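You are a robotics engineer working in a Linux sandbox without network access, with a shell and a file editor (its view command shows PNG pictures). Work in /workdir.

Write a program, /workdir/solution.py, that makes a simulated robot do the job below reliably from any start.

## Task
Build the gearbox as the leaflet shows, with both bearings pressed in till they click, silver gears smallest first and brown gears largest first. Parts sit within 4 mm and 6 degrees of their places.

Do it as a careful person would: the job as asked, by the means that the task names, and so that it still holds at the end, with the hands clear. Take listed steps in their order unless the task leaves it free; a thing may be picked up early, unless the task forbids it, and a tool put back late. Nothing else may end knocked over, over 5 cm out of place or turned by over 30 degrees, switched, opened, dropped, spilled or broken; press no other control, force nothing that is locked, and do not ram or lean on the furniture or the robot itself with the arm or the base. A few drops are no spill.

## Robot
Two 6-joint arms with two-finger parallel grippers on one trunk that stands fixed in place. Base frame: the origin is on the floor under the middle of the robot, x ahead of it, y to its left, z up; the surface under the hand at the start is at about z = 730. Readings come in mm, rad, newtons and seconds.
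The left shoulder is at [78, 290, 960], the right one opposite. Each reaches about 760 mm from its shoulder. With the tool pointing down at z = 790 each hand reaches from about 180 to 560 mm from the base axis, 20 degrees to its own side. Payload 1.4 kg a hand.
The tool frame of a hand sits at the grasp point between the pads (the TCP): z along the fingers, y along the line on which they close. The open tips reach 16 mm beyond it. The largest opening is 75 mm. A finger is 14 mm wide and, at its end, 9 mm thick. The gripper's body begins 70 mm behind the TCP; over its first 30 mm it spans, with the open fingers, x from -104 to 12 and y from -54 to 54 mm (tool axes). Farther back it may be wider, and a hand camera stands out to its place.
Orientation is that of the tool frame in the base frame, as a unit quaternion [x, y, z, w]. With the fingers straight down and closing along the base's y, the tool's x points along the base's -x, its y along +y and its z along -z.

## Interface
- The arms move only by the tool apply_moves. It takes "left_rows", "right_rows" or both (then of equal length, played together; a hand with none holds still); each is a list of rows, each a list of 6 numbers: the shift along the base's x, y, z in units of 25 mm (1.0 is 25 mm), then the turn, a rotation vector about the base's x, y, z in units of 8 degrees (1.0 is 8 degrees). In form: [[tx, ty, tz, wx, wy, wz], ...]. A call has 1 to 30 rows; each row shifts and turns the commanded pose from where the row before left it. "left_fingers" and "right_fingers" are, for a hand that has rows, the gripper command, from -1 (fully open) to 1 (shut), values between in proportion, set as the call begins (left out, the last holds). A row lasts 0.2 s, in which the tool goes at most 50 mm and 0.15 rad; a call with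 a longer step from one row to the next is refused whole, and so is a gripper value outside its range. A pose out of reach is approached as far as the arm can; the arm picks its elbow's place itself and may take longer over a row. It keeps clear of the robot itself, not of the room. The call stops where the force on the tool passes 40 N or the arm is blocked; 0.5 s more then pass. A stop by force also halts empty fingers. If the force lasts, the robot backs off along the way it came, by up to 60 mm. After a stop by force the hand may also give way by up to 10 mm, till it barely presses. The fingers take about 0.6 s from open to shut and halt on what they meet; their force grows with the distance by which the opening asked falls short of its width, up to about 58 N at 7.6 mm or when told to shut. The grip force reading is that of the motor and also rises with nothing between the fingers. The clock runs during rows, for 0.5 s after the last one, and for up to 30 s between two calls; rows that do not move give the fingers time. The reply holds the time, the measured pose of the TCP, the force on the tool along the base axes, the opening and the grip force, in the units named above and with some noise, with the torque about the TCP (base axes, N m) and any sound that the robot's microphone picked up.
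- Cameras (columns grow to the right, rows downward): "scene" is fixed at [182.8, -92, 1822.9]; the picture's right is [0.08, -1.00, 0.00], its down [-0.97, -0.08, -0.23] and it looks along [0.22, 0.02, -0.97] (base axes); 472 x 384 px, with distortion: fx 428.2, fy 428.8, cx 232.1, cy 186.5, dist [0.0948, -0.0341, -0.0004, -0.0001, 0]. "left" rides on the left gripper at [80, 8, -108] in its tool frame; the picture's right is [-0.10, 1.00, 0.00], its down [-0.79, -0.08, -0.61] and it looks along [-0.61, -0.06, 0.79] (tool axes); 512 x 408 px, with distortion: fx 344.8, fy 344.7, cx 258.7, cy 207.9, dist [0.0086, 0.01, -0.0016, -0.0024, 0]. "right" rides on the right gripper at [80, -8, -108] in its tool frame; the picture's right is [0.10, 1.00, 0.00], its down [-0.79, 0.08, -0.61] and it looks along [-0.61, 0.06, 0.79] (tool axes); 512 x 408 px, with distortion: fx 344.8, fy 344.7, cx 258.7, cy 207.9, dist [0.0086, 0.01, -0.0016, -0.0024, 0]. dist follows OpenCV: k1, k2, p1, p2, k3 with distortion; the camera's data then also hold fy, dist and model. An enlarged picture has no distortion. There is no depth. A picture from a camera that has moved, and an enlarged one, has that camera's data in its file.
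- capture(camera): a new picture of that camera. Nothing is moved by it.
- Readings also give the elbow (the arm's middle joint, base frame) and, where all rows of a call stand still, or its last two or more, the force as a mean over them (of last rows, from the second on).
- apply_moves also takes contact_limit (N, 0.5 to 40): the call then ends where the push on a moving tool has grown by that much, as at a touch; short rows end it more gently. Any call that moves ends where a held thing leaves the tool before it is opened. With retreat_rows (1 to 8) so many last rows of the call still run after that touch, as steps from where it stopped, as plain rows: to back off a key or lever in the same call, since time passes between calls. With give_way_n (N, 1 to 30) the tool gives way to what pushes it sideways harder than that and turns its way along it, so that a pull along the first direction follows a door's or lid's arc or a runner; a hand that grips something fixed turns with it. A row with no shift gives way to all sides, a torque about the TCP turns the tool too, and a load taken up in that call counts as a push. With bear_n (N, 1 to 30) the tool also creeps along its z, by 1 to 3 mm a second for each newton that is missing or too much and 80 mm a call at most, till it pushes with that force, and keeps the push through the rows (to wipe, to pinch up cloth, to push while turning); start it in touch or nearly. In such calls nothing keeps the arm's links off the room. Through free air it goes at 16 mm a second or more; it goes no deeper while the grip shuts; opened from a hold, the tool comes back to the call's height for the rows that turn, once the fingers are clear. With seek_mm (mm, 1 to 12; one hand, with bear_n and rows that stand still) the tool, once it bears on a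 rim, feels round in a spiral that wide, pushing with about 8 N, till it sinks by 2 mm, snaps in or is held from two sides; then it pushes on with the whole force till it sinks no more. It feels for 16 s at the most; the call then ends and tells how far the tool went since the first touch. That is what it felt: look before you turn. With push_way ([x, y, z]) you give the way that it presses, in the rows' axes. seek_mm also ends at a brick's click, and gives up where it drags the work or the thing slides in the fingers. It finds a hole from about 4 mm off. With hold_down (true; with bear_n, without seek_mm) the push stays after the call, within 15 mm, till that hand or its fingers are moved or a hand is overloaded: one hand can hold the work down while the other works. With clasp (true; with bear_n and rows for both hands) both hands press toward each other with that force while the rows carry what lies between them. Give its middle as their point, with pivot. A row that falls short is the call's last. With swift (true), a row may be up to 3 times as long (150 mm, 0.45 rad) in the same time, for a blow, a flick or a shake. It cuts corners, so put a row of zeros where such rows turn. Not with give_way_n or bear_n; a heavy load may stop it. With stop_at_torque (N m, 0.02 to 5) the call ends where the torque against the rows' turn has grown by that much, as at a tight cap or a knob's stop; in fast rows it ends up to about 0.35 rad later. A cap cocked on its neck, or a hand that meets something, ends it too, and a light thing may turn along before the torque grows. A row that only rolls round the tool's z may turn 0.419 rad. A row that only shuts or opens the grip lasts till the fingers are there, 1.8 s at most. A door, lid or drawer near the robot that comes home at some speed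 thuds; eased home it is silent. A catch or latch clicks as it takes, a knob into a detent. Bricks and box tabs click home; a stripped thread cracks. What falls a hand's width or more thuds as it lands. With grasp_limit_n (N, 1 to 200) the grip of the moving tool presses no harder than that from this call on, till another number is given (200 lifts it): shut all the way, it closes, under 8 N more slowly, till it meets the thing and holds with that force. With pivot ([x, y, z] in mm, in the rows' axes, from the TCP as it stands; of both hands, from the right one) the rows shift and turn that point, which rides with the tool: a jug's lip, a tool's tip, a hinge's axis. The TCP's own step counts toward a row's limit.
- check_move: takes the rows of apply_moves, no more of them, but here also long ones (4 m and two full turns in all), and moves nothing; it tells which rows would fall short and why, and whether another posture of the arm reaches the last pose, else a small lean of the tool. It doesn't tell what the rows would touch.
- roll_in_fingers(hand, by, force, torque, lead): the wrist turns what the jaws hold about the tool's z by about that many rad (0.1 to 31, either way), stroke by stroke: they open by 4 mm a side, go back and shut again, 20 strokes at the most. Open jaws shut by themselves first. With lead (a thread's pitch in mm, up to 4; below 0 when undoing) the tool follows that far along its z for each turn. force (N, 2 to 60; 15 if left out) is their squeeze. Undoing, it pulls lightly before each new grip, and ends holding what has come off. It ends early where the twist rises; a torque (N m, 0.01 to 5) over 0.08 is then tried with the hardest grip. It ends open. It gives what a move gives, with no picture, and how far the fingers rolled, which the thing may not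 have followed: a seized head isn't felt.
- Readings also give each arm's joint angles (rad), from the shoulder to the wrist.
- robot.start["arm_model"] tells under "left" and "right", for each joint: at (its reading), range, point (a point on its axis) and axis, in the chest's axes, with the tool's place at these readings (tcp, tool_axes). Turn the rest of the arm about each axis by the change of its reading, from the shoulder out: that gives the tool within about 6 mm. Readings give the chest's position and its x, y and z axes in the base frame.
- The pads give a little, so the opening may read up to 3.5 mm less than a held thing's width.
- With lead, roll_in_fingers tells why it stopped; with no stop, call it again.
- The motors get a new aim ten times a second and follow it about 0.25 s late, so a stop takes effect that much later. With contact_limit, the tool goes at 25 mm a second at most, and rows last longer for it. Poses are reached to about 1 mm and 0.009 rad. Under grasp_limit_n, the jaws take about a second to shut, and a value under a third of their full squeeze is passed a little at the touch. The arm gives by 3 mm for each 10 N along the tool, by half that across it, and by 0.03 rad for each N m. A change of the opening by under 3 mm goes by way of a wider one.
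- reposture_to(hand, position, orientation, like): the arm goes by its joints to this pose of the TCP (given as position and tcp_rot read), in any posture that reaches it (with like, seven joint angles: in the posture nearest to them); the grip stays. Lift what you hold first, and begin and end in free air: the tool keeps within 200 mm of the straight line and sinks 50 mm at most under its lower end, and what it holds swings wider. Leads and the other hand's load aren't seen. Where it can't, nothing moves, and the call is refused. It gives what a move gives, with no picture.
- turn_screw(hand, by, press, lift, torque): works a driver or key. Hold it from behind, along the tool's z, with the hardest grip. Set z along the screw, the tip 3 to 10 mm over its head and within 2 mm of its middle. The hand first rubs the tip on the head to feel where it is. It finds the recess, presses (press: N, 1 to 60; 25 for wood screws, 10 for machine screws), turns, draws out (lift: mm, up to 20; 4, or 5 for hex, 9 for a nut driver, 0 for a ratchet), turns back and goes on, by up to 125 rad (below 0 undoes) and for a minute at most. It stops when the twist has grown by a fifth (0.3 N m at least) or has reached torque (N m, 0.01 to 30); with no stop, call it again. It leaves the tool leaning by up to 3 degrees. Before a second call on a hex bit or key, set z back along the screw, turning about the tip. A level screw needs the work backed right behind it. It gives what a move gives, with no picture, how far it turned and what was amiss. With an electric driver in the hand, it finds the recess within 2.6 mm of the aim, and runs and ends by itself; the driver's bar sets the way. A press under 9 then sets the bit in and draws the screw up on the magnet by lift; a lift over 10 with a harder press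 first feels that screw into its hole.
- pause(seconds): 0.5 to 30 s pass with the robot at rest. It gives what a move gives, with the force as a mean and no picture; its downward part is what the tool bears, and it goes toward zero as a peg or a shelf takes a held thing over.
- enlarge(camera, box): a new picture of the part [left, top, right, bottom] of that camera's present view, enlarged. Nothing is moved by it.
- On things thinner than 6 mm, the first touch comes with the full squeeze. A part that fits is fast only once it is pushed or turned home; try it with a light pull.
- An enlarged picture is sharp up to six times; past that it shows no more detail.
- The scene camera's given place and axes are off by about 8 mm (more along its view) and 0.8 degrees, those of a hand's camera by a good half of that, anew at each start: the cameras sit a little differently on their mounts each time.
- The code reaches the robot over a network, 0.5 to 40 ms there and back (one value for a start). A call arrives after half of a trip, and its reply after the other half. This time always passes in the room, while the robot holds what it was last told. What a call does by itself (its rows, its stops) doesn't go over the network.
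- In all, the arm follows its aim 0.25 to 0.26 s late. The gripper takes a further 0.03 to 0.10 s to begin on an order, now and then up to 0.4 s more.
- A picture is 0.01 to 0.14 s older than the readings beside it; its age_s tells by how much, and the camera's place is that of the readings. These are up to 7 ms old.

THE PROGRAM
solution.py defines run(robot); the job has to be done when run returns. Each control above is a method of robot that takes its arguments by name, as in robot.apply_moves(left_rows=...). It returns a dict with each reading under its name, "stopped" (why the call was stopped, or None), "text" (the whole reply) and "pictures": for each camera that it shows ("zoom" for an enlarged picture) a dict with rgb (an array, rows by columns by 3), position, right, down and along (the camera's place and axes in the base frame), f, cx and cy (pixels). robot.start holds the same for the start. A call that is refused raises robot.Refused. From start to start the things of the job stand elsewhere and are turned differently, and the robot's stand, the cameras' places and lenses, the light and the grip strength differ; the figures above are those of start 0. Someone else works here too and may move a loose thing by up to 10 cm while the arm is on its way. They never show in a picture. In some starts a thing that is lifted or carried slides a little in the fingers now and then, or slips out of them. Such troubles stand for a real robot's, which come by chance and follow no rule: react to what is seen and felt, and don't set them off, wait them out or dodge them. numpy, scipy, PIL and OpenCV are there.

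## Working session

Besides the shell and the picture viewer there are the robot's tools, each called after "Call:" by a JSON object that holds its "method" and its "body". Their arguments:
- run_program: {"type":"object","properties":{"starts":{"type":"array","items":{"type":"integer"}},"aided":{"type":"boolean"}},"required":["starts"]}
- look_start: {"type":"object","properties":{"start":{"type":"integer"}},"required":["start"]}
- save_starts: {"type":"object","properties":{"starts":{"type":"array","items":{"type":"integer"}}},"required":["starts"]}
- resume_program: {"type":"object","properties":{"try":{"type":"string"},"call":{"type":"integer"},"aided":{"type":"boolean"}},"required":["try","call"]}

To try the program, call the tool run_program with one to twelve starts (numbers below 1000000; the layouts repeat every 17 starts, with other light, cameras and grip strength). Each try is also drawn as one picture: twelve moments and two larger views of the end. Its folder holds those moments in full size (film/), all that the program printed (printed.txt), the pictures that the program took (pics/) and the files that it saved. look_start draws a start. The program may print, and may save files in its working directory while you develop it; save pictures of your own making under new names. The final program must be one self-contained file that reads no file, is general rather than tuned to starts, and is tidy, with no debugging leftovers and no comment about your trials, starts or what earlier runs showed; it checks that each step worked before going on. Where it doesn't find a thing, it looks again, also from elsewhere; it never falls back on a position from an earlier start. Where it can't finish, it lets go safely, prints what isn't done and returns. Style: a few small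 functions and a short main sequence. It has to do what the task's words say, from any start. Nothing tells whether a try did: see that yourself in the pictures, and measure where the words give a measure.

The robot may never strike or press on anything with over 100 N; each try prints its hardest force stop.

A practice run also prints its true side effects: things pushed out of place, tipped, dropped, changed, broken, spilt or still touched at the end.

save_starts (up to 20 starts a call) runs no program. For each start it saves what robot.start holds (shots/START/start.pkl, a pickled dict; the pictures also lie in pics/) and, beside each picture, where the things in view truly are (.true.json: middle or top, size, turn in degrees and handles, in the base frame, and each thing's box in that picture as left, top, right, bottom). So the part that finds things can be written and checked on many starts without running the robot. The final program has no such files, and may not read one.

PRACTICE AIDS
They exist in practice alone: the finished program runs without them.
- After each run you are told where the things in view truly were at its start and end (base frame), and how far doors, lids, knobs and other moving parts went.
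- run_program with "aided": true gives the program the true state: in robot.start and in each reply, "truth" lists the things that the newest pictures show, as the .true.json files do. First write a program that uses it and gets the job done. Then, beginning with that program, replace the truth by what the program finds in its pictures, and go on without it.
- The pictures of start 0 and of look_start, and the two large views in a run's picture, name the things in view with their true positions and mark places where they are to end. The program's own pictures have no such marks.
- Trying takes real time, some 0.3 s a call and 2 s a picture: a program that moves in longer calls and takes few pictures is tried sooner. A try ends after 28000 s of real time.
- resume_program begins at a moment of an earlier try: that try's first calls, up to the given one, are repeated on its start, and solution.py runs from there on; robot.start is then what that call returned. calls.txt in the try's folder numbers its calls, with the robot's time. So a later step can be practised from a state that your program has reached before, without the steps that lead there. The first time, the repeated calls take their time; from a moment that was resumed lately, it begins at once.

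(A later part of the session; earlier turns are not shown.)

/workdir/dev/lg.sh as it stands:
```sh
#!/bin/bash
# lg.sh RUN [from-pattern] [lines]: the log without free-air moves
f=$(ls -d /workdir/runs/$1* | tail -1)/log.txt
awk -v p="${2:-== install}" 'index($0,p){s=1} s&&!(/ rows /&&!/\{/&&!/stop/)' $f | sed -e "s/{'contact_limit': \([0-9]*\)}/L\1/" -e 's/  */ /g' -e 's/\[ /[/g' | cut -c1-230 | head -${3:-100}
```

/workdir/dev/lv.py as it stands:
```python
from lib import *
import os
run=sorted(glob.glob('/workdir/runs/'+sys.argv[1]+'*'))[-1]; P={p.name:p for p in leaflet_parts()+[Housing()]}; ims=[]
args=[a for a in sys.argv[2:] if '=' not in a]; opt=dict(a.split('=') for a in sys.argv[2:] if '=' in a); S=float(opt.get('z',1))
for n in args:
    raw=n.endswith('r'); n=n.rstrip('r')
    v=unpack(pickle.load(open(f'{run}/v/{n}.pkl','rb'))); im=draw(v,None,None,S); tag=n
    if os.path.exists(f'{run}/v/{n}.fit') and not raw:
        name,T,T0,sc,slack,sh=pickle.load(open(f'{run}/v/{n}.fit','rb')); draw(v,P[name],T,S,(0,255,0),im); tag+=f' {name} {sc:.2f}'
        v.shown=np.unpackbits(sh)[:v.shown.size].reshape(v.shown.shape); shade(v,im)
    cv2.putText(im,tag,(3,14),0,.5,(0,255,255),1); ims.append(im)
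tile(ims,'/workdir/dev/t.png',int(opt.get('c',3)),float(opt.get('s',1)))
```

```bash
cd /workdir; cat runs/017_start0/printed.txt | head -30; ls runs/017_start0 | head -20; grep -E "==|PRINT|plan|MISFIT|hold|END" runs/017_start0/log.txt | cut -c1-200; cat shots/0/pics/*scene.true.json | head -c 3000
```

```text
calls.txt
clutter.png
film
film.png
log.txt
pics
printed.txt
solution.py
v
  21.3 == survey
  84.9 == install small bearing calls 65
  84.9 == pick small bearing calls 65
  84.9  plan small bearing cost 121.0 left slant 25 pitch 25 head -1 at [637.5 133.1 729.5]
  99.2  plan small bearing cost 9.4 left slant 35 pitch 35 head -2 at [636.2 127.5 734. ]
 114.4 PRINT Trying again: the small bearing is not where it should be.
 117.3 == survey
 119.9 == pick small bearing calls 91
 119.9  plan small bearing cost 10.7 left slant 35 pitch 35 head -46 at [633.8 125.1 732.9]
 126.4  plan small bearing cost 9.6 left slant 35 pitch 35 head -47 at [634.3 125.2 734. ]
 140.3 PRINT Trying again: the small bearing is not where it should be.
 143.3 == survey
 146.0 == pick small bearing calls 112
 146.0  plan small bearing cost 14.8 left slant 40 pitch 40 head 23 at [634.6 128.6 734.9]
 153.3  plan small bearing cost 15.7 left slant 35 pitch 35 head 21 at [636.  129.2 734. ]
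 167.1 PRINT Trying again: the small bearing is not where it should be.
 170.1 == survey
 173.4 == pick small bearing calls 133
 173.4  plan small bearing cost 124.5 left slant -25 pitch 25 head 106 at [636.6 128.6 730.7]
 182.3  plan small bearing cost 18.0 left slant 30 pitch 30 head -23 at [635.6 131.6 734. ]
 204.2  hold small bearing [ 1.2 -0.3 20.4] slant 30.4 side 0.1 w 26.5
 204.2 == place left small bearing calls 152
 215.7  hold small bearing [ 2.1 -0.3 18.9] slant 30.4 side 0.1 w 26.5
 223.7  MISFIT small bearing [-0.2  0.4  1.4] 0.00022833457497049668
 223.7 == press left small bearing calls 170
 240.6  MISFIT small bearing [-0.5 -0.2  1.6] 0.0021667389146339247
 240.6 == install large bearing calls 184
 240.6 == pick large bearing calls 184
 240.6  plan large bearing cost 5.7 left slant 0 pitch 1 head 78 at [541.3 130.6 739.3]
 248.2  plan large bearing cost 4.9 left slant 5 pitch 5 head 76 at [536.6 128.4 736. ]
 266.0  hold large bearing [ 3.4 -0.  13.8] slant 5.2 side 0.0 w 38.2
 266.0 == place left large bearing calls 203
 280.4  hold large bearing [ 2.3 -0.1 15.4] slant 5.2 side 0.0 w 38.2
 290.4  MISFIT large bearing [-0.  -0.6  1.1] 1.3740186487444049e-05
 290.4 == press left large bearing calls 220
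 307.8  MISFIT large bearing [ 0.1 -0.4  0.1] 5.7905745997743736e-06
 307.8 == install silver shaft calls 238
 307.8 == pick silver shaft calls 238
 307.8  plan silver shaft cost 1.4 left slant 20 pitch 20 head -91 at [326.8 152.4 770.2]
 314.5  plan silver shaft cost 1.2 left slant 20 pitch 20 head -87 at [322.6 144.1 774. ]
 332.3  hold silver shaft [ 3.1 -0.4 15.9] slant 20.6 side 0.8 w 15.2
 332.3 == place left silver shaft calls 258
 342.4  hold silver shaft [ 3.4 -0.3 15.4] slant 19.9 side 0.7 w 15.2
 356.2  MISFIT silver shaft [-1.1 -1.9 -2.7] 0.1706506087584608
 356.2 == pick silver shaft calls 284
 356.2  plan silver shaft cost 0.9 left slant 20 pitch 20 head -107 at [375.1   1.7 781. ]
 362.2  plan silver shaft cost 0.8 left slant 20 pitch 21 head -104 at [375.9   1.9 781.8]
 379.4  hold silver shaft [ 3.6 -0.3 14.6] slant 20.3 side 0.5 w 15.3
 379.4 == place left silver shaft calls 304
 387.9  hold silver shaft [ 3.6 -0.3 14.7] slant 20.5 side 0.6 w 15.3
 398.2  MISFIT silver shaft [-0.2 -1.3 -1.1] 0.8218728184746654
 398.2 == install brown shaft calls 322
 398.2 == pick brown shaft calls 322
 398.2  plan brown shaft cost 1.2 left slant 20 pitch 19 head -113 at [270.  145.9 764.7]
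 405.4  plan brown shaft cost 1.2 left slant 20 pitch 19 head -113 at [271.7 151.1 768.5]
 421.6  hold brown shaft [ 3.3 -0.3 17.7] slant 19.8 side 0.6 w 19.1
 421.6 == place left brown shaft calls 339
 431.5  hold brown shaft [ 3.1 -0.3 18. ] slant 19.8 side 0.5 w 19.1
 453.9  MISFIT brown shaft [-0.8 -2.5 -3. ] 0.10897319046981128
 453.9 == pick brown shaft calls 359
 453.9  plan brown shaft cost 1.7 left slant 20 pitch 20 head -113 at [376.  -42.1 780.7]
 460.0  plan brown shaft cost 1.7 left slant 20 pitch 20 head -114 at [375.9 -42.2 780.4]
 474.6  hold brown shaft [ 2.5 -0.2 12.9] slant 19.9 side 0.4 w 19.5
 474.6 == place left brown shaft calls 377
 481.9  hold brown shaft [ 2.4 -0.2 13. ] slant 19.8 side 0.3 w 19.5
 505.0  MISFIT brown shaft [-1.1 -2.  -2.8] 0.17709031076521178
 505.0 == pick brown shaft calls 397
 505.0  plan brown shaft cost 2.8 left slant 20 pitch 20 head -66 at [375.7 -41.6 780.9]
 512.3  plan brown shaft cost 1.9 left slant 20 pitch 20 head -59 at [378.  -42.8 779.7]
 528.3  hold brown shaft [ 3.9 -0.3 14.6] slant 20.1 side 0.7 w 19.3
 528.3 == place left brown shaft calls 415
 538.8  hold brown shaft [ 4.  -0.3 14.6] slant 20.3 side 0.7 w 19.3
 562.7  hold brown shaft [ 4.  -0.3 14.6] slant 20.4 side 0.6 w 19.3
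 587.8  hold brown shaft [ 4.  -0.3 14.5] slant 20.2 side 0.6 w 19.3
 602.7  MISFIT brown shaft [-0.9 -1.7 -2.7] 0.04826607886937418
 602.7 == pick brown shaft calls 459
 602.7  plan brown shaft cost 3.6 right slant 20 pitch 20 head 4 at [376.  -41.3 781. ]
 627.0  plan brown shaft cost 3.0 right slant 20 pitch 20 head 82 at [378.5 -38.8 780.9]
 647.5  hold brown shaft [ 3.5  0.4 14.5] slant 19.7 side -0.1 w 19.5
 647.5 == place right brown shaft calls 484
 655.1  hold brown shaft [ 3.1  0.5 14.9] slant 19.9 side -0.2 w 19.5
 676.9  MISFIT brown shaft [ 0.4  3.9 -4.9] 1.3604352703010225
 676.9 == pick brown shaft calls 504
 676.9  plan brown shaft cost 4.6 right slant 25 pitch 24 head 122 at [376.8 -35.7 778.8]
 684.8  plan brown shaft cost 3.5 right slant 20 pitch 20 head 121 at [375.1 -38.1 781. ]
 700.0  hold brown shaft [ 2.3  0.4 15.1] slant 20.1 side -0.2 w 19.5
 700.0 == place right brown shaft calls 522
 709.8  hold brown shaft [ 1.9  0.4 15.6] slant 20.2 side -0.3 w 19.5
 719.6  MISFIT brown shaft [ 0.4  1.7 -2.7] 0.20649541943916355
 719.6 == pick brown shaft calls 540
 719.6  plan brown shaft cost 5.2 left slant 20 pitch 20 head 23 at [376.8 -37.9 781. ]
 737.5  plan brown shaft cost 3.4 left slant 25 pitch 24 head 13 at [380.1 -39.5 779.1]
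 752.5  hold brown shaft [ 5.2 -0.2 17.2] slant 26.0 side 0.0 w 19.3
 752.5 == place left brown shaft calls 559
 765.7  hold brown shaft [ 5.  -0.2 17.3] slant 25.6 side 0.1 w 19.3
 777.5  MISFIT brown shaft [-0.3 -1.6 -1.6] 0.16554747137836126
 777.5 == install large brown gear calls 581
 777.5 == pick large brown gear calls 581
 777.5  plan large brown gear cost 11.8 left slant 25 pitch 23 head -53 at [558.7  56.8 738.3]
 786.3  plan large brown gear cost 7.1 left slant 25 pitch 25 head -43 at [562.3  51.1 736.5]
 804.9  hold large brown gear [ 1.3 -0.3 17.3] slant 24.5 side -0.2 w 52.1
 804.9 == place left large brown gear calls 602
 811.9  hold large brown gear [ 1.3 -0.3 17.3] slant 24.5 side -0.2 w 52.1
 826.3 PRINT Trying again: the large brown gear is not where it should be.
 826.3 == survey
1148.8 END real 809 cpu 149 calls 762 fitted 4 housing [376.5 -18.  730. ]
{"time_s": 0.0, "things": [{"name": "silver gear shaft", "centre": [324.0, 161.0, 777.0], "size": [23.0, 23.0, 78.0], "yaw": -79.0, "tilt": 0, "foot_top_z": [738.0, 816.0], "box": [126, 213, 139, 223]}, {"name": "small silver gear", "centre": [271.0, -85.0, 736.0], "size": [31.0, 31.0, 13.0], "yaw": -106.0, "tilt": 0, "foot_top_z": [730.0, 743.0], "box": [223, 243, 237, 257]}, {"name": "medium silver gear", "centre": [510.0, -319.0, 736.0], "size": [37.0, 37.0, 13.0], "yaw": 180.0, "tilt": 0, "foot_top_z": [730.0, 743.0], "box": [320, 159, 336, 174]}, {"name": "large silver gear", "centre": [555.0, -241.0, 740.0], "size": [45.0, 45.0, 13.0], "yaw": -61.0, "tilt": 0, "foot_top_z": [734.0, 747.0], "box": [289, 137, 309, 156]}, {"name": "brown gear shaft", "centre": [272.0, 164.0, 769.0], "size": [27.0, 27.0, 78.0], "yaw": -168.0, "tilt": 0, "foot_top_z": [730.0, 808.0], "box": [122, 233, 136, 245]}, {"name":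 "large brown gear", "centre": [554.0, 60.0, 740.0], "size": [53.0, 53.0, 13.0], "yaw": -5.0, "tilt": 0, "foot_top_z": [734.0, 747.0], "box": [175, 127, 197, 148]}, {"name": "medium brown gear", "centre": [606.0, 319.0, 736.0], "size": [47.0, 47.0, 13.0], "yaw": -103.0, "tilt": 0, "foot_top_z": [730.0, 743.0], "box": [82, 101, 102, 121]}, {"name": "small brown gear", "centre": [338.0, -251.0, 736.0], "size": [39.0, 39.0, 13.0], "yaw": -164.0, "tilt": 0, "foot_top_z": [730.0, 743.0], "box": [289, 221, 307, 238]}, {"name": "shaft bridge", "centre": [420.0, -231.0, 736.0], "size": [184.0, 28.0, 12.0], "yaw": -89.0, "tilt": 0, "foot_top_z": [730.0, 742.0], "box": [257, 189, 328, 205]}, {"name": "small red-sealed bearing", "centre": [633.0, 134.0, 734.0], "size": [28.0, 28.0, 8.0], "yaw": -151.0, "tilt": 0, "foot_top_z": [730.0, 738.0], "box": [157, 103, 168, 114]}, {"name": "large red-sealed bearing", "centre": [538.0, 134.0, 740.0], "size": [40.0, 40.0, 12.0], "yaw": 179.0, "tilt": 0, "foot_top_z": [734.0, 746.0], "box": [149, 133, 165, 149]}, {"name": "cork clutch disc", "centre": [368.0, -435.0, 744.0], "size": [114.0, 114.0, 3.0], "yaw": -90.0, "tilt": 0, "foot_top_z": [743.0, 746.0], "box": [349, 201, 397, 247]}, {"name": "shaft block", "centre": [376.0, 202.0, 742.0], "size": [124.0, 160.0, 24.0], "yaw": -91.0, "tilt": 0, "foot_top_z": [730.0, 754.0], "box": [93, 171, 152, 232]}, {"name": "cork clutch disc", "centre": [368.0, -579.0, 744.0], "size": [114.0, 114.0, 3.0], "yaw": -76.0, "tilt": 0, "foot_top_z": [743.0, 746.0], "box": [412, 228, 419, 245]}, {"name": "ribbed drain board", "centre": [440.0, -507.0, 736.0], "size": [284.0, 284.0, 13.0], "yaw": -90.0, "tilt": 0, "foot_top_z": [730.0, 743.0], "box": [342, 141, 459, 259]}, {"name": "cork clutch disc", "centre":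 [512.0, -435.0, 744.0], "size": [114.0, 114.0, 3.0], "yaw": -62.0, "tilt": 0, "foot_top_z": [743.0, 746.0], "box": [351, 148, 396, 191]}]}
```

View /workdir/start0/pics/000_scene.png

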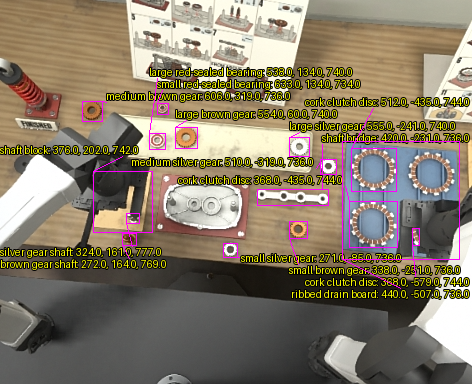

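```bash
cd /workdir; dev/lg.sh 017_start0 "== install small" 75; python3 dev/lv.py 017_start0 260 c=1 z=1.5
```

```text
 84.9 == install small bearing calls 65
 84.9 == pick small bearing calls 65
 84.9 plan small bearing cost 121.0 left slant 25 pitch 25 head -1 at [637.5 133.1 729.5]
 99.2 l rows 3 [0. 0. 0. 0. 0. 0.] {'left_fingers': -0.1200000000000001} -> [599.2 131.4 860.6] F [-2.3 0.5 -0.4] w 42.0 s0.63 
 99.2 see#30 small bearing 0.94 c1.0 [636.3 127.5 736.2] d [-1.2 -5.5 6.7] tilt 1.4
 99.2 plan small bearing cost 9.4 left slant 35 pitch 35 head -2 at [636.2 127.5 734. ]
 102.6 see#32 small bearing 0.90 c1.0 [636. 127.4 736.2] d [-0.3 -0.1 2.2] tilt 0.8
 110.2 l rows 22 [46.5 -2.8 -87. 0. -1.2 0.3] L14 -> [630.4 128.2 771.1] F [-3.8 1.3 0.3] w 42.0 s0.05 
 110.2 see#33 small bearing 0.81 c1.0 [637.3 130.4 737.3] d [1.4 3. 1.1] tilt 1.7
 111.1 l rows 1 [-1. 1. -3.4 0.1 0.4 -0.5] L14 -> [629.9 128.1 769.2] F [-0.5 0.4 0.9] w 42.0 s0.04 
 111.1 see#34 small bearing 0.79 c1.0 [634.4 128.6 734.8] d [-3.1 -1.8 -2.5] tilt 1.4
 112.0 l rows 1 [-1.7 0.8 -2.9 0. 0.4 -0.3] L14 -> [628.5 130.4 766.3] F [-2.7 1. 1.8] w 42.0 s0.02 
 112.0 see#35 small bearing 0.80 c1.0 [635.4 129.4 735.8] d [1.1 0.9 1. ] tilt 2.4
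 112.9 l rows 1 [-0.7 -2. 0. -0.1 0.1 -0.1] L14 -> [627.3 128.9 765.4] F [-2.3 0.6 1.5] w 42.0 s0.02 
 112.9 see#36 small bearing 0.79 c1.0 [632.8 125.6 735.9] d [-2.7 -3.8 0.1] tilt 2.5
 112.9 steer off 2.70
 114.4 l rows 4 [-1.1 -2.4 -14.7 0. -0. -0. ] L14 -> [624.9 126.7 749.2] F [-4.5 2.1 1.9] w 42.0 s0.01 
 114.4 see#37 small bearing 0.01 c0.8 [636.5 125.1 734.8] d [3.5 -0.4 -1.1] tilt 2.0
 114.4 PRINT Trying again: the small bearing is not where it should be.
 117.3 == survey
 119.9 see#39 small bearing 0.96 c1.0 [633.9 125.1 732.9] d [-0.6 0.2 0.9] tilt 0.6
 119.9 map small bearing [634 125 733] 0.96; large bearing [543 126 742] 0.87; silver shaft [327 152 770] 0.78; brown shaft [277 156 759] 0.84; large brown gear [561 60 730] 0.80; small silver gear [276 -99 729] 0.89; medium brown
 119.9 == pick small bearing calls 91
 119.9 plan small bearing cost 10.7 left slant 35 pitch 35 head -46 at [633.8 125.1 732.9]
 126.4 l rows 3 [0. 0. 0. 0. 0. 0.] {'left_fingers': -0.1200000000000001} -> [597. 159.3 859.7] F [-4.5 0.1 -0.1] w 42.0 s0.07 
 126.4 see#40 small bearing 0.90 c1.0 [634.3 125.2 733.7] d [0.4 0.1 0.7] tilt 0.5
 126.4 plan small bearing cost 9.6 left slant 35 pitch 35 head -47 at [634.3 125.2 734. ]
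 131.4 see#42 small bearing 0.91 c1.0 [635.2 125.2 736.2] d [0.9 -0.1 2.2] tilt 1.2
 137.7 l rows 23 [31.8 -29.7 -89.7 -0.1 -0.3 0.1] L14 -> [632.6 128.1 771.9] F [-3.9 1.7 0.9] w 42.0 s0.37 
 137.7 see#43 small bearing 0.90 c1.0 [635.4 121.1 734.4] d [0.2 -4.2 -1.8] tilt 0.7
 138.8 l rows 2 [-0.9 -2.6 -6.3 0.7 0.6 1. ] L14 -> [633.7 126.3 765.3] F [-3.3 0.1 2. ] w 42.0 s0.40 
 138.8 see#44 small bearing 0.90 c0.9 [635.7 121.1 734.9] d [0.2 0. 0.6] tilt 0.9
 138.8 steer off 2.06
 140.3 l rows 4 [-1.9 -0.6 -16.2 -0. 0. 0. ] L14 -> [629.9 124.4 749.9] F [-1.2 0.9 2.8] w 42.0 s0.34 
 140.3 see#45 small bearing 0.01 c0.8 [635.3 120.7 735.4] d [-0.3 -0.4 0.4] tilt 0.6
 140.3 PRINT Trying again: the small bearing is not where it should be.
 143.3 == survey
 146.0 see#47 small bearing 0.95 c1.0 [634.6 128.6 734.9] d [-0.4 0.1 0.8] tilt 0.6
 146.0 map small bearing [635 129 735] 0.95; large bearing [543 126 742] 0.87; silver shaft [327 152 770] 0.78; brown shaft [277 156 759] 0.84; large brown gear [556 48 738] 0.80; small silver gear [276 -99 729] 0.89; medium brown
 146.0 == pick small bearing calls 112
 146.0 plan small bearing cost 14.8 left slant 40 pitch 40 head 23 at [634.6 128.6 734.9]
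 153.3 l rows 3 [0. 0. 0. 0. 0. 0.] {'left_fingers': -0.1200000000000001} -> [578.6 110.1 863.2] F [-4.1 1.3 0.2] w 42.0 s0.00 
 153.3 see#48 small bearing 0.88 c1.0 [636. 129.3 736.2] d [1.4 0.7 1.4] tilt 1.4
 153.3 plan small bearing cost 15.7 left slant 35 pitch 35 head 21 at [636. 129.2 734. ]
 157.2 see#50 small bearing 0.92 c1.0 [635.4 129.5 733.3] d [-0.6 0.2 -0.7] tilt 1.7
 163.7 l rows 24 [36.2 14.1 -96. -0.5 1.1 -1.4] L14 -> [623.1 128.9 762.8] F [-5.5 1.3 0.8] w 42.0 s0.43 
 163.7 see#51 small bearing 0.90 c1.0 [635.4 129.5 732.8] d [0.1 0.1 -0.5] tilt 1.0
 164.8 l rows 2 [6.6 -1.2 -0.1 -0.1 -1.1 -0.2] L14 -> [632.8 126.4 762.4] F [-5.1 1.4 1.8] w 42.0 s0.53 
 164.8 see#52 small bearing 0.90 c1.0 [637.2 130.3 732.1] d [1.8 0.9 -0.7] tilt 1.0
 164.8 steer off 1.95
 167.1 l rows 4 [-1.6 1.1 -13.7 -0. -0. 0. ] L14 -> [629.4 128. 748.7] F [-1. 0.8 2.4] w 42.0 s0.44 
 167.1 see#53 small bearing 0.01 c0.7 [636.7 129.3 730.9] d [-0.5 -1. -1.2] tilt 1.1
 167.1 PRINT Trying again: the small bearing is not where it should be.
 170.1 == survey
 173.4 see#55 small bearing 0.96 c1.0 [636.7 128.7 730.7] d [0.4 -0.1 -0.2] tilt 1.1
 173.4 map small bearing [637 129 731] 0.96; large bearing [543 126 742] 0.87; silver shaft [327 152 770] 0.78; brown shaft [277 156 759] 0.84; large brown gear [556 48 738] 0.80; small silver gear [276 -99 729] 0.89; medium brown
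 173.4 == pick small bearing calls 133
 173.4 plan small bearing cost 124.5 left slant -25 pitch 25 head 106 at [636.6 128.6 730.7]
 182.3 l rows 3 [0. 0. 0. 0. 0. 0.] {'left_fingers': -0.1200000000000001} -> [555. 132.9 896.6] F [-2.3 1.9 0. ] w 42.0 s1.11 
 182.3 see#56 small bearing 0.98 c1.0 [635.7 131.6 731.3] d [-0.9 3. 0.5] tilt 1.1
 182.3 plan small bearing cost 18.0 left slant 30 pitch 30 head -23 at [635.6 131.6 734. ]
 188.7 see#58 small bearing 0.92 c1.0 [637.3 125. 737.4] d [1.6 -6.6 3.4] tilt 0.9
 196.2 l rows 22 [34.4 -17.7 -88.3 -1. -3.4 -0.5] L14 -> [631.3 126.8 773. ] F [-5.5 0.7 0.8] w 42.0 s0.52 
 196.2 see#59 small bearing 0.80 c1.0 [635.1 125. 736.6] d [-2. -0. -0.7] tilt 0.5
 197.3 l rows 2 [-1.2 -1.1 -6.1 -0. 0.3 0.6] L14 -> [632.4 125.7 767.4] F [-5.3 1.5 0.9] w 42.0 s0.53 
 197.3 see#60 small bearing 0.82 c1.0 [635.5 123.7 737.3] d [0.4 -1.3 0.6] tilt 0.7
 197.3 steer off 2.10
 199.5 l rows 4 [-2. 0.3 -15.9 -0. 0. 0. ] L14 -> [631.5 126.3 752. ] F [-4.8 1.2 1.4] w 42.0 s0.46 
 199.5 see#61 small bearing 0.76 c1.0 [635.2 122.3 736.9] d [-0.2 -1.4 -0.4] tilt 1.1
 201.4 l rows 5 [0. 0. 0. 0. 0. 0.] {'left_fingers': 1} -> [631.8 126.8 752.3] F [2.1 -0.9 2.8] w 26.5 s0.47 
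 204.2 see#62 small bearing 0.83 c1.0 [610.1 135.5 843.3] d [4. -2. -2.2] tilt 1.0
 204.2 hold small bearing [1.2 -0.3 20.4] slant 30.4 side 0.1 w 26.5
 204.2 == place left small bearing calls 152
 210.4 see#63 housing 0.64 c1.0 [377. -12.3 753.2] d [0.4 5.6 3.2] tilt 1.0
 215.7 l rows 17 [30. 13.6 -67.8 -0.3 1.3 0.9] L14 -> [367.1 5.6 797.1] F [-1. 0.6 0.9] w 26.5 s0.00 
```

View /workdir/dev/t.png

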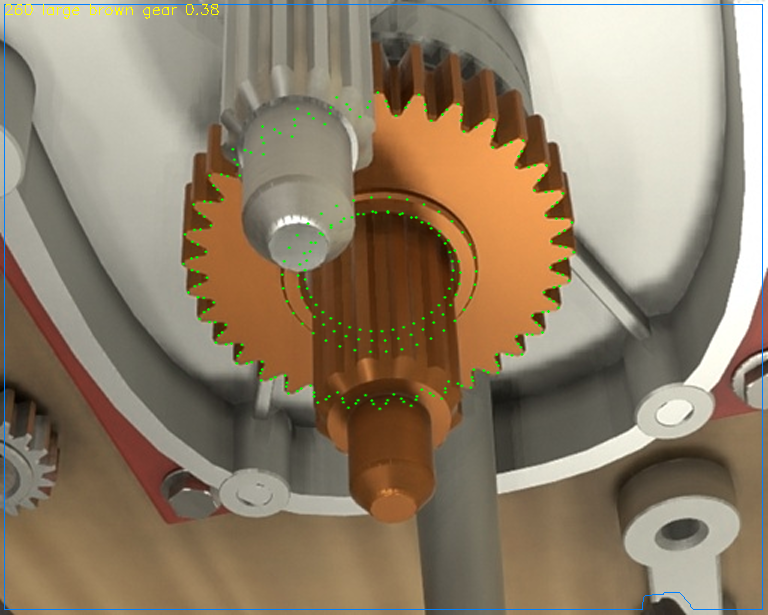

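```bash
cd /workdir; python3 dev/lv.py 017_start0 36 37r 45r 61 62 c=3; grep -n "silver shaft\|brown shaft" runs/017_start0/log.txt | grep see | sed -n 1,3p; dev/lg.sh 017_start0 "== place left brown shaft calls 415" 70
```

```text
12:  31.4   see#8 silver shaft 0.78 c1.0 [326.8 152.4 770.2] d [-0.3  0.1  0.9] tilt 0.4
15:  37.3   see#11 brown shaft 0.84 c1.0 [276.6 155.8 759.4] d [-0.1  0.2  0.6] tilt 1.5
228: 314.5   see#98 silver shaft 0.66 c1.0 [322.6 144.1 774. ] d [-4.3 -8.3  3.8] tilt 0.1
 528.3 == place left brown shaft calls 415
 532.9 see#171 housing 0.81 c1.0 [370.9 -15.7 748.9] d [-5.7 2.3 -1.1] tilt 0.9
 538.8 l rows 16 [-6.9 -14.4 -69.8 -1.6 -0.3 -0.3] L14 -> [376. -39.5 832.9] F [-2.7 2.1 -1.7] w 19.3 s0.00 
 538.8 see#172 brown shaft 0.74 c1.0 [374.2 -39.2 816.1] d [0. 0. -0.1] tilt 0.6
 538.8 hold brown shaft [4. -0.3 14.6] slant 20.3 side 0.7 w 19.3
 538.8 see#173 housing 0.75 c1.0 [374.3 -21.6 751.6] d [-2.2 -3.6 1.6] tilt 0.1
 540.0 l rows 1 [0.1 -3.1 -3. -0.5 -0.2 0.5] L14 -> [379.4 -36.5 829.2] F [0.9 0.3 -0.3] w 19.3 s0.00 
 540.0 see#174 housing 0.78 c1.0 [376.6 -18.7 749.2] d [0.1 -0.7 -0.8] tilt 0.2
 541.0 l rows 1 [0. -2. -1.3 -0.1 -0.2 0.3] L14 -> [377.4 -39.5 829.7] F [-2.5 2.9 -1.2] w 19.3 s0.00 
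 541.0 see#175 housing 0.77 c1.0 [377.4 -17.4 750.2] d [0.8 0.6 0.2] tilt 0.2
 541.0 steer off 0.79
 543.0 l rows 7 [0. 0. -30. 0. -0. 0.] L15 -> [378.7 -41.1 820.3] F [-1.8 1.6 0.2] w 19.3 s0.00 STOP the force on the tool changed by
 543.0 see#176 housing 0.76 c1.0 [375.9 -17.5 749.4] d [-0.6 0.5 -0.6] tilt 0.2
 560.5 l rows 10 [0. 0. 0. 0. 0. 0.] {'bear_n': 15, 'push_way': [0, 0, -1], 'seek_mm': 4} -> [379.4 -40.8 820.2] F [2.3 -1.5 7. ] w 19.3 s0.00 the left tool went since the first touch: [-0.3, -0.1, -0.1]
 560.5 see#177 housing 0.80 c1.0 [377.6 -17.5 749.8] d [1.1 0.5 -0.2] tilt 0.2
 562.7 see#178 brown shaft 0.74 c1.0 [376.2 -39.1 810.6] d [0. -0. -0.] tilt 0.2
 562.7 hold brown shaft [4. -0.3 14.6] slant 20.4 side 0.6 w 19.3
 562.7 see#179 housing 0.78 c1.0 [377.4 -17.6 750.8] d [0.9 0.4 0.8] tilt 0.2
 564.0 l rows 1 [1.1 -0.1 -0. -0. -0. -0.5] L14 -> [377.8 -36.8 829.9] F [0.9 -1.2 -2.4] w 19.3 s0.00 
 564.0 see#180 housing 0.74 c1.0 [377.4 -17. 750.4] d [0.9 1. 0.4] tilt 0.2
 565.0 l rows 1 [0.8 -0.6 -0.2 0. 0.1 -0.2] L14 -> [376.6 -37.7 829.8] F [-1.4 0.7 -2.3] w 19.3 s0.00 
 565.0 see#181 housing 0.76 c1.0 [375.7 -19.4 749.6] d [-0.9 -1.5 -0.4] tilt 0.2
 566.0 l rows 1 [0.9 -0.9 -0.4 -0.1 0.1 -0. ] L14 -> [377.9 -39. 831.4] F [-3. 1.7 -0.7] w 19.3 s0.00 
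 566.0 see#182 housing 0.76 c1.0 [375.6 -17.6 749.3] d [-1. 0.4 -0.7] tilt 0.1
 567.0 l rows 1 [-0.9 0.8 -2.9 0.2 0.4 0.1] L14 -> [379. -39.2 828.8] F [-3.4 2.7 -1.6] w 19.3 s0.00 
 567.0 see#183 housing 0.75 c1.0 [376.5 -17.1 749.4] d [0. 0.9 -0.6] tilt 0.2
 567.0 steer off 0.93
 569.1 l rows 7 [0. 0. -30. 0. 0. 0.] L15 -> [376.6 -37.4 821.3] F [-0.4 0.6 2. ] w 19.3 s0.00 STOP the force on the tool changed by
 569.1 see#184 housing 0.75 c1.0 [376.2 -20.1 750.2] d [-0.4 -2.1 0.2] tilt 0.2
 586.6 l rows 10 [0. 0. 0. 0. 0. 0.] {'bear_n': 15, 'push_way': [0, 0, -1], 'seek_mm': 4} -> [375.4 -34.7 820.1] F [-2.5 1.3 5.5] w 19.3 s0.00 the left tool went since the first touch: [0.0, -0.3, 0.0]
 586.6 see#185 housing 0.75 c1.0 [376.4 -16.4 749.6] d [-0.1 1.6 -0.4] tilt 0.1
 587.8 see#186 brown shaft 0.73 c1.0 [374.9 -35.9 810.2] d [0. 0. 0.1] tilt 0.9
 587.8 hold brown shaft [4. -0.3 14.5] slant 20.2 side 0.6 w 19.3
 587.8 see#187 housing 0.77 c1.0 [377.8 -18.7 752.1] d [1.3 -0.8 2.1] tilt 0.1
 590.0 l rows 2 [2.8 -4.2 0. -0.4 -0.9 -0. ] L14 -> [378.1 -38.6 827.9] F [-3. 2.7 -1.8] w 19.3 s0.00 
 590.0 see#188 housing 0.77 c1.0 [376.1 -17.8 748.3] d [-0.4 0.2 -1.7] tilt 0.1
 590.0 steer off 0.93
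 591.9 l rows 7 [0. 0. -30. -0. 0. -0.] L15 -> [376. -38.3 820.9] F [-1.2 0.4 1.3] w 19.3 s0.00 STOP the force on the tool changed by
 591.9 see#189 housing 0.73 c1.0 [377. -17.3 750.4] d [0.5 0.7 0.4] tilt 0.1
 597.1 l rows 10 [0. 0. 0. 0. 0. 0.] {'bear_n': 15, 'push_way': [0, 0, -1], 'seek_mm': 4} -> [376. -40.7 799.8] F [-0.8 0.1 5.7] w 19.3 s0.00 STOP it sank and bears again, or is h the left tool went since the first touch: [0.5, -1
 597.1 see#190 housing 0.67 c1.0 [375.9 -18.9 749.7] d [-0.6 -0.9 -0.3] tilt 0.1
 600.3 l rows 3 [0. 0. 0. 0. 0. 0.] {'left_fingers': 0.23733333333333329} -> [373.2 -37. 797.3] F [0.7 -0.7 -0.5] w 28.2 s0.00 
 602.7 see#191 housing 0.73 c1.0 [377.2 -17.1 751.9] d [0.7 0.9 1.9] tilt 0.1
 602.7 see#192 brown shaft 0.72 c1.0 [376. -41.3 781. ] d [-0.2 -0.2 -1.1] tilt 0.0
 602.7 MISFIT brown shaft [-0.9 -1.7 -2.7] 0.04826607886937418
 602.7 == pick brown shaft calls 459
 602.7 plan brown shaft cost 3.6 right slant 20 pitch 20 head 4 at [376. -41.3 781. ]
 627.0 r rows 3 [0. 0. 0. 0. 0. 0.] {'right_fingers': 0.07733333333333325} -> [364. -42.4 858.6] F [-0.5 -0.7 0.1] w 34.9 s0.00 
 627.0 see#193 housing 0.54 c1.0 [377.6 -19.2 749.1] d [1.1 -1.2 -0.9] tilt 0.5
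 627.0 see#194 brown shaft 0.66 c1.0 [378.5 -38.8 780.9] d [2.5 2.5 -0.1] tilt 0.2
 627.0 plan brown shaft cost 3.0 right slant 20 pitch 20 head 82 at [378.5 -38.8 780.9]
 634.3 see#196 brown shaft 0.70 c1.0 [374.6 -37. 777.7] d [-3.9 1.8 -3.3] tilt 1.7
 636.8 r rows 4 [-7.1 7.2 -13.8 -2.3 2.2 0.8] L14 -> [372.6 -40.6 845.6] F [-2.1 -2.9 0.4] w 34.9 s0.00 
 636.8 see#197 brown shaft 0.68 c1.0 [373.1 -35.1 779.4] d [-1.5 1.9 1.8] tilt 1.6
 636.8 steer off 1.93
 640.5 r rows 11 [-1.8 0.9 -47.1 0. -0. 0. ] L14 -> [366.8 -41.8 798.9] F [0.1 -0.2 2.1] w 34.9 s0.00 
 640.5 see#198 brown shaft 0.53 c1.0 [373.9 -36.5 780.8] d [0.8 -1.4 1.3] tilt 1.6
 641.5 r rows 2 [4.1 0.5 1.7 -0. 0. 0. ] L14 -> [373.4 -39.6 799.9] F [-2.1 -1.9 1.2] w 34.9 s0.00 
 641.5 see#199 brown shaft 0.46 c1.0 [374.8 -37.2 781.6] d [0.9 -0.7 0.8] tilt 1.5
 642.5 r rows 1 [1.1 -2.2 1. -0. 0. 0. ] L14 -> [374. -42.4 800.6] F [-2.1 -1.4 -0.2] w 34.9 s0.00 
 642.5 see#200 brown shaft 0.52 c1.0 [375.8 -39.1 780.8] d [1. -1.9 -0.8] tilt 1.7
 644.3 r rows 5 [0. 0. 0. 0. 0. 0.] {'right_fingers': 1} -> [374.5 -42.6 800.8] F [1.9 1.7 1.8] w 19.5 s0.00 
 647.5 see#201 brown shaft 0.69 c1.0 [371.4 -50. 879.1] d [-0.3 0.5 0.1] tilt 2.3
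 647.5 hold brown shaft [3.5 0.4 14.5] slant 19.7 side -0.1 w 19.5
 647.5 == place right brown shaft calls 484
 649.8 see#202 housing 0.76 c1.0 [374.4 -18.9 749.6] d [-2.1 -1. -0.4] tilt 1.6
 655.1 r rows 16 [7.9 14.6 -65.8 0.3 0.9 -1. ] L14 -> [376.5 -45.7 839.6] F [0.1 0.3 -0.3] w 19.5 s0.00 
 655.1 see#203 brown shaft 0.71 c1.0 [378.1 -41.8 819.8] d [0. 0.4 -0.3] tilt 0.6
 655.1 hold brown shaft [3.1 0.5 14.9] slant 19.9 side -0.2 w 19.5
 655.1 see#204 housing 0.79 c1.0 [374.2 -14.9 749.8] d [-2.4 3. -0.2] tilt 0.2
```

View /workdir/dev/t.png

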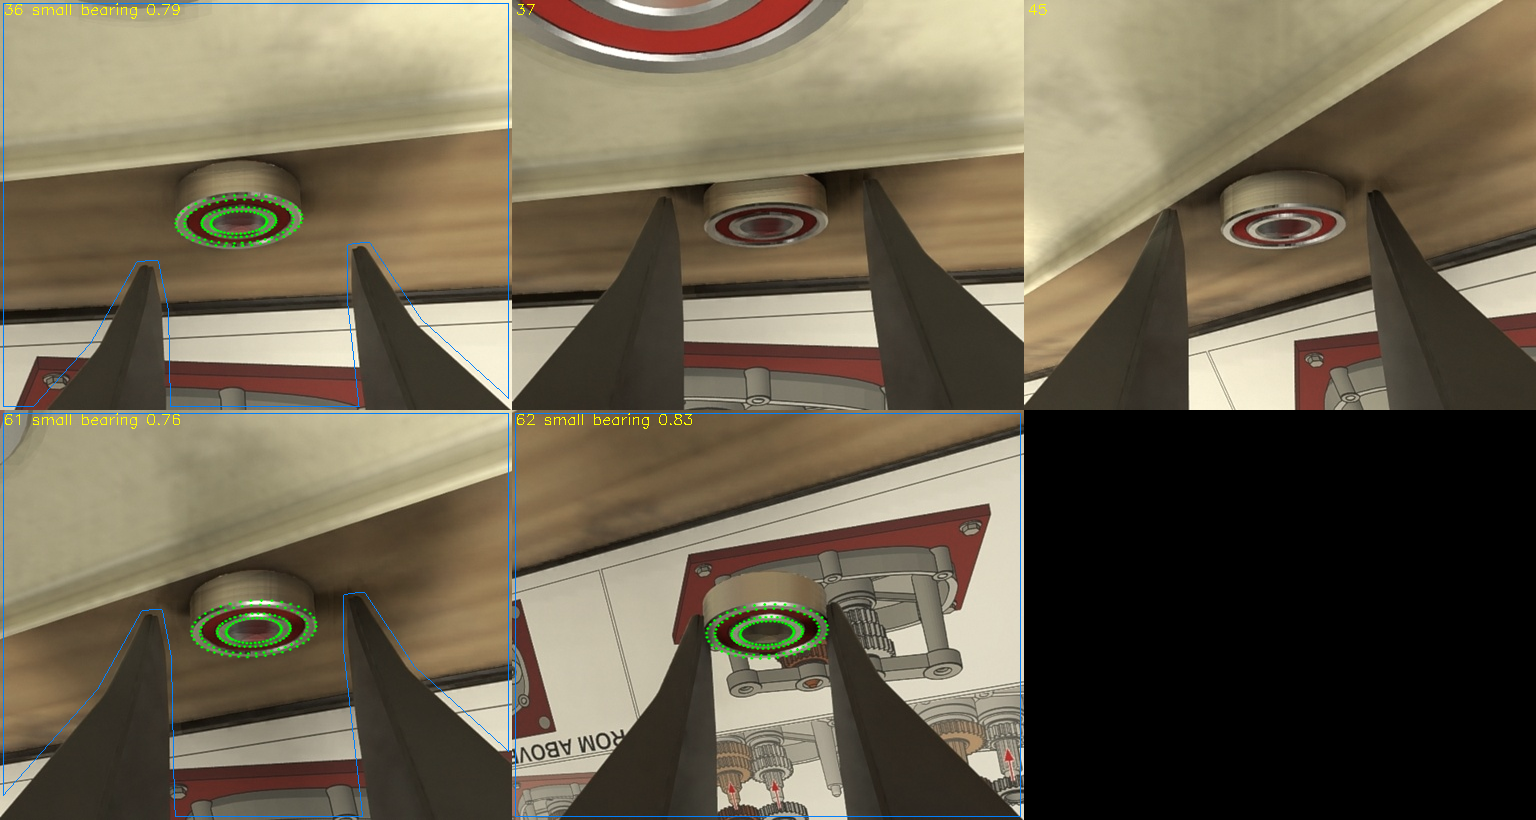

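```bash
cd /workdir; python3 dev/lv.py 017_start0 172 201 192 98 c=2 z=1.7; grep -c "shaft" runs/017_start13/log.txt
```

```text
62
```

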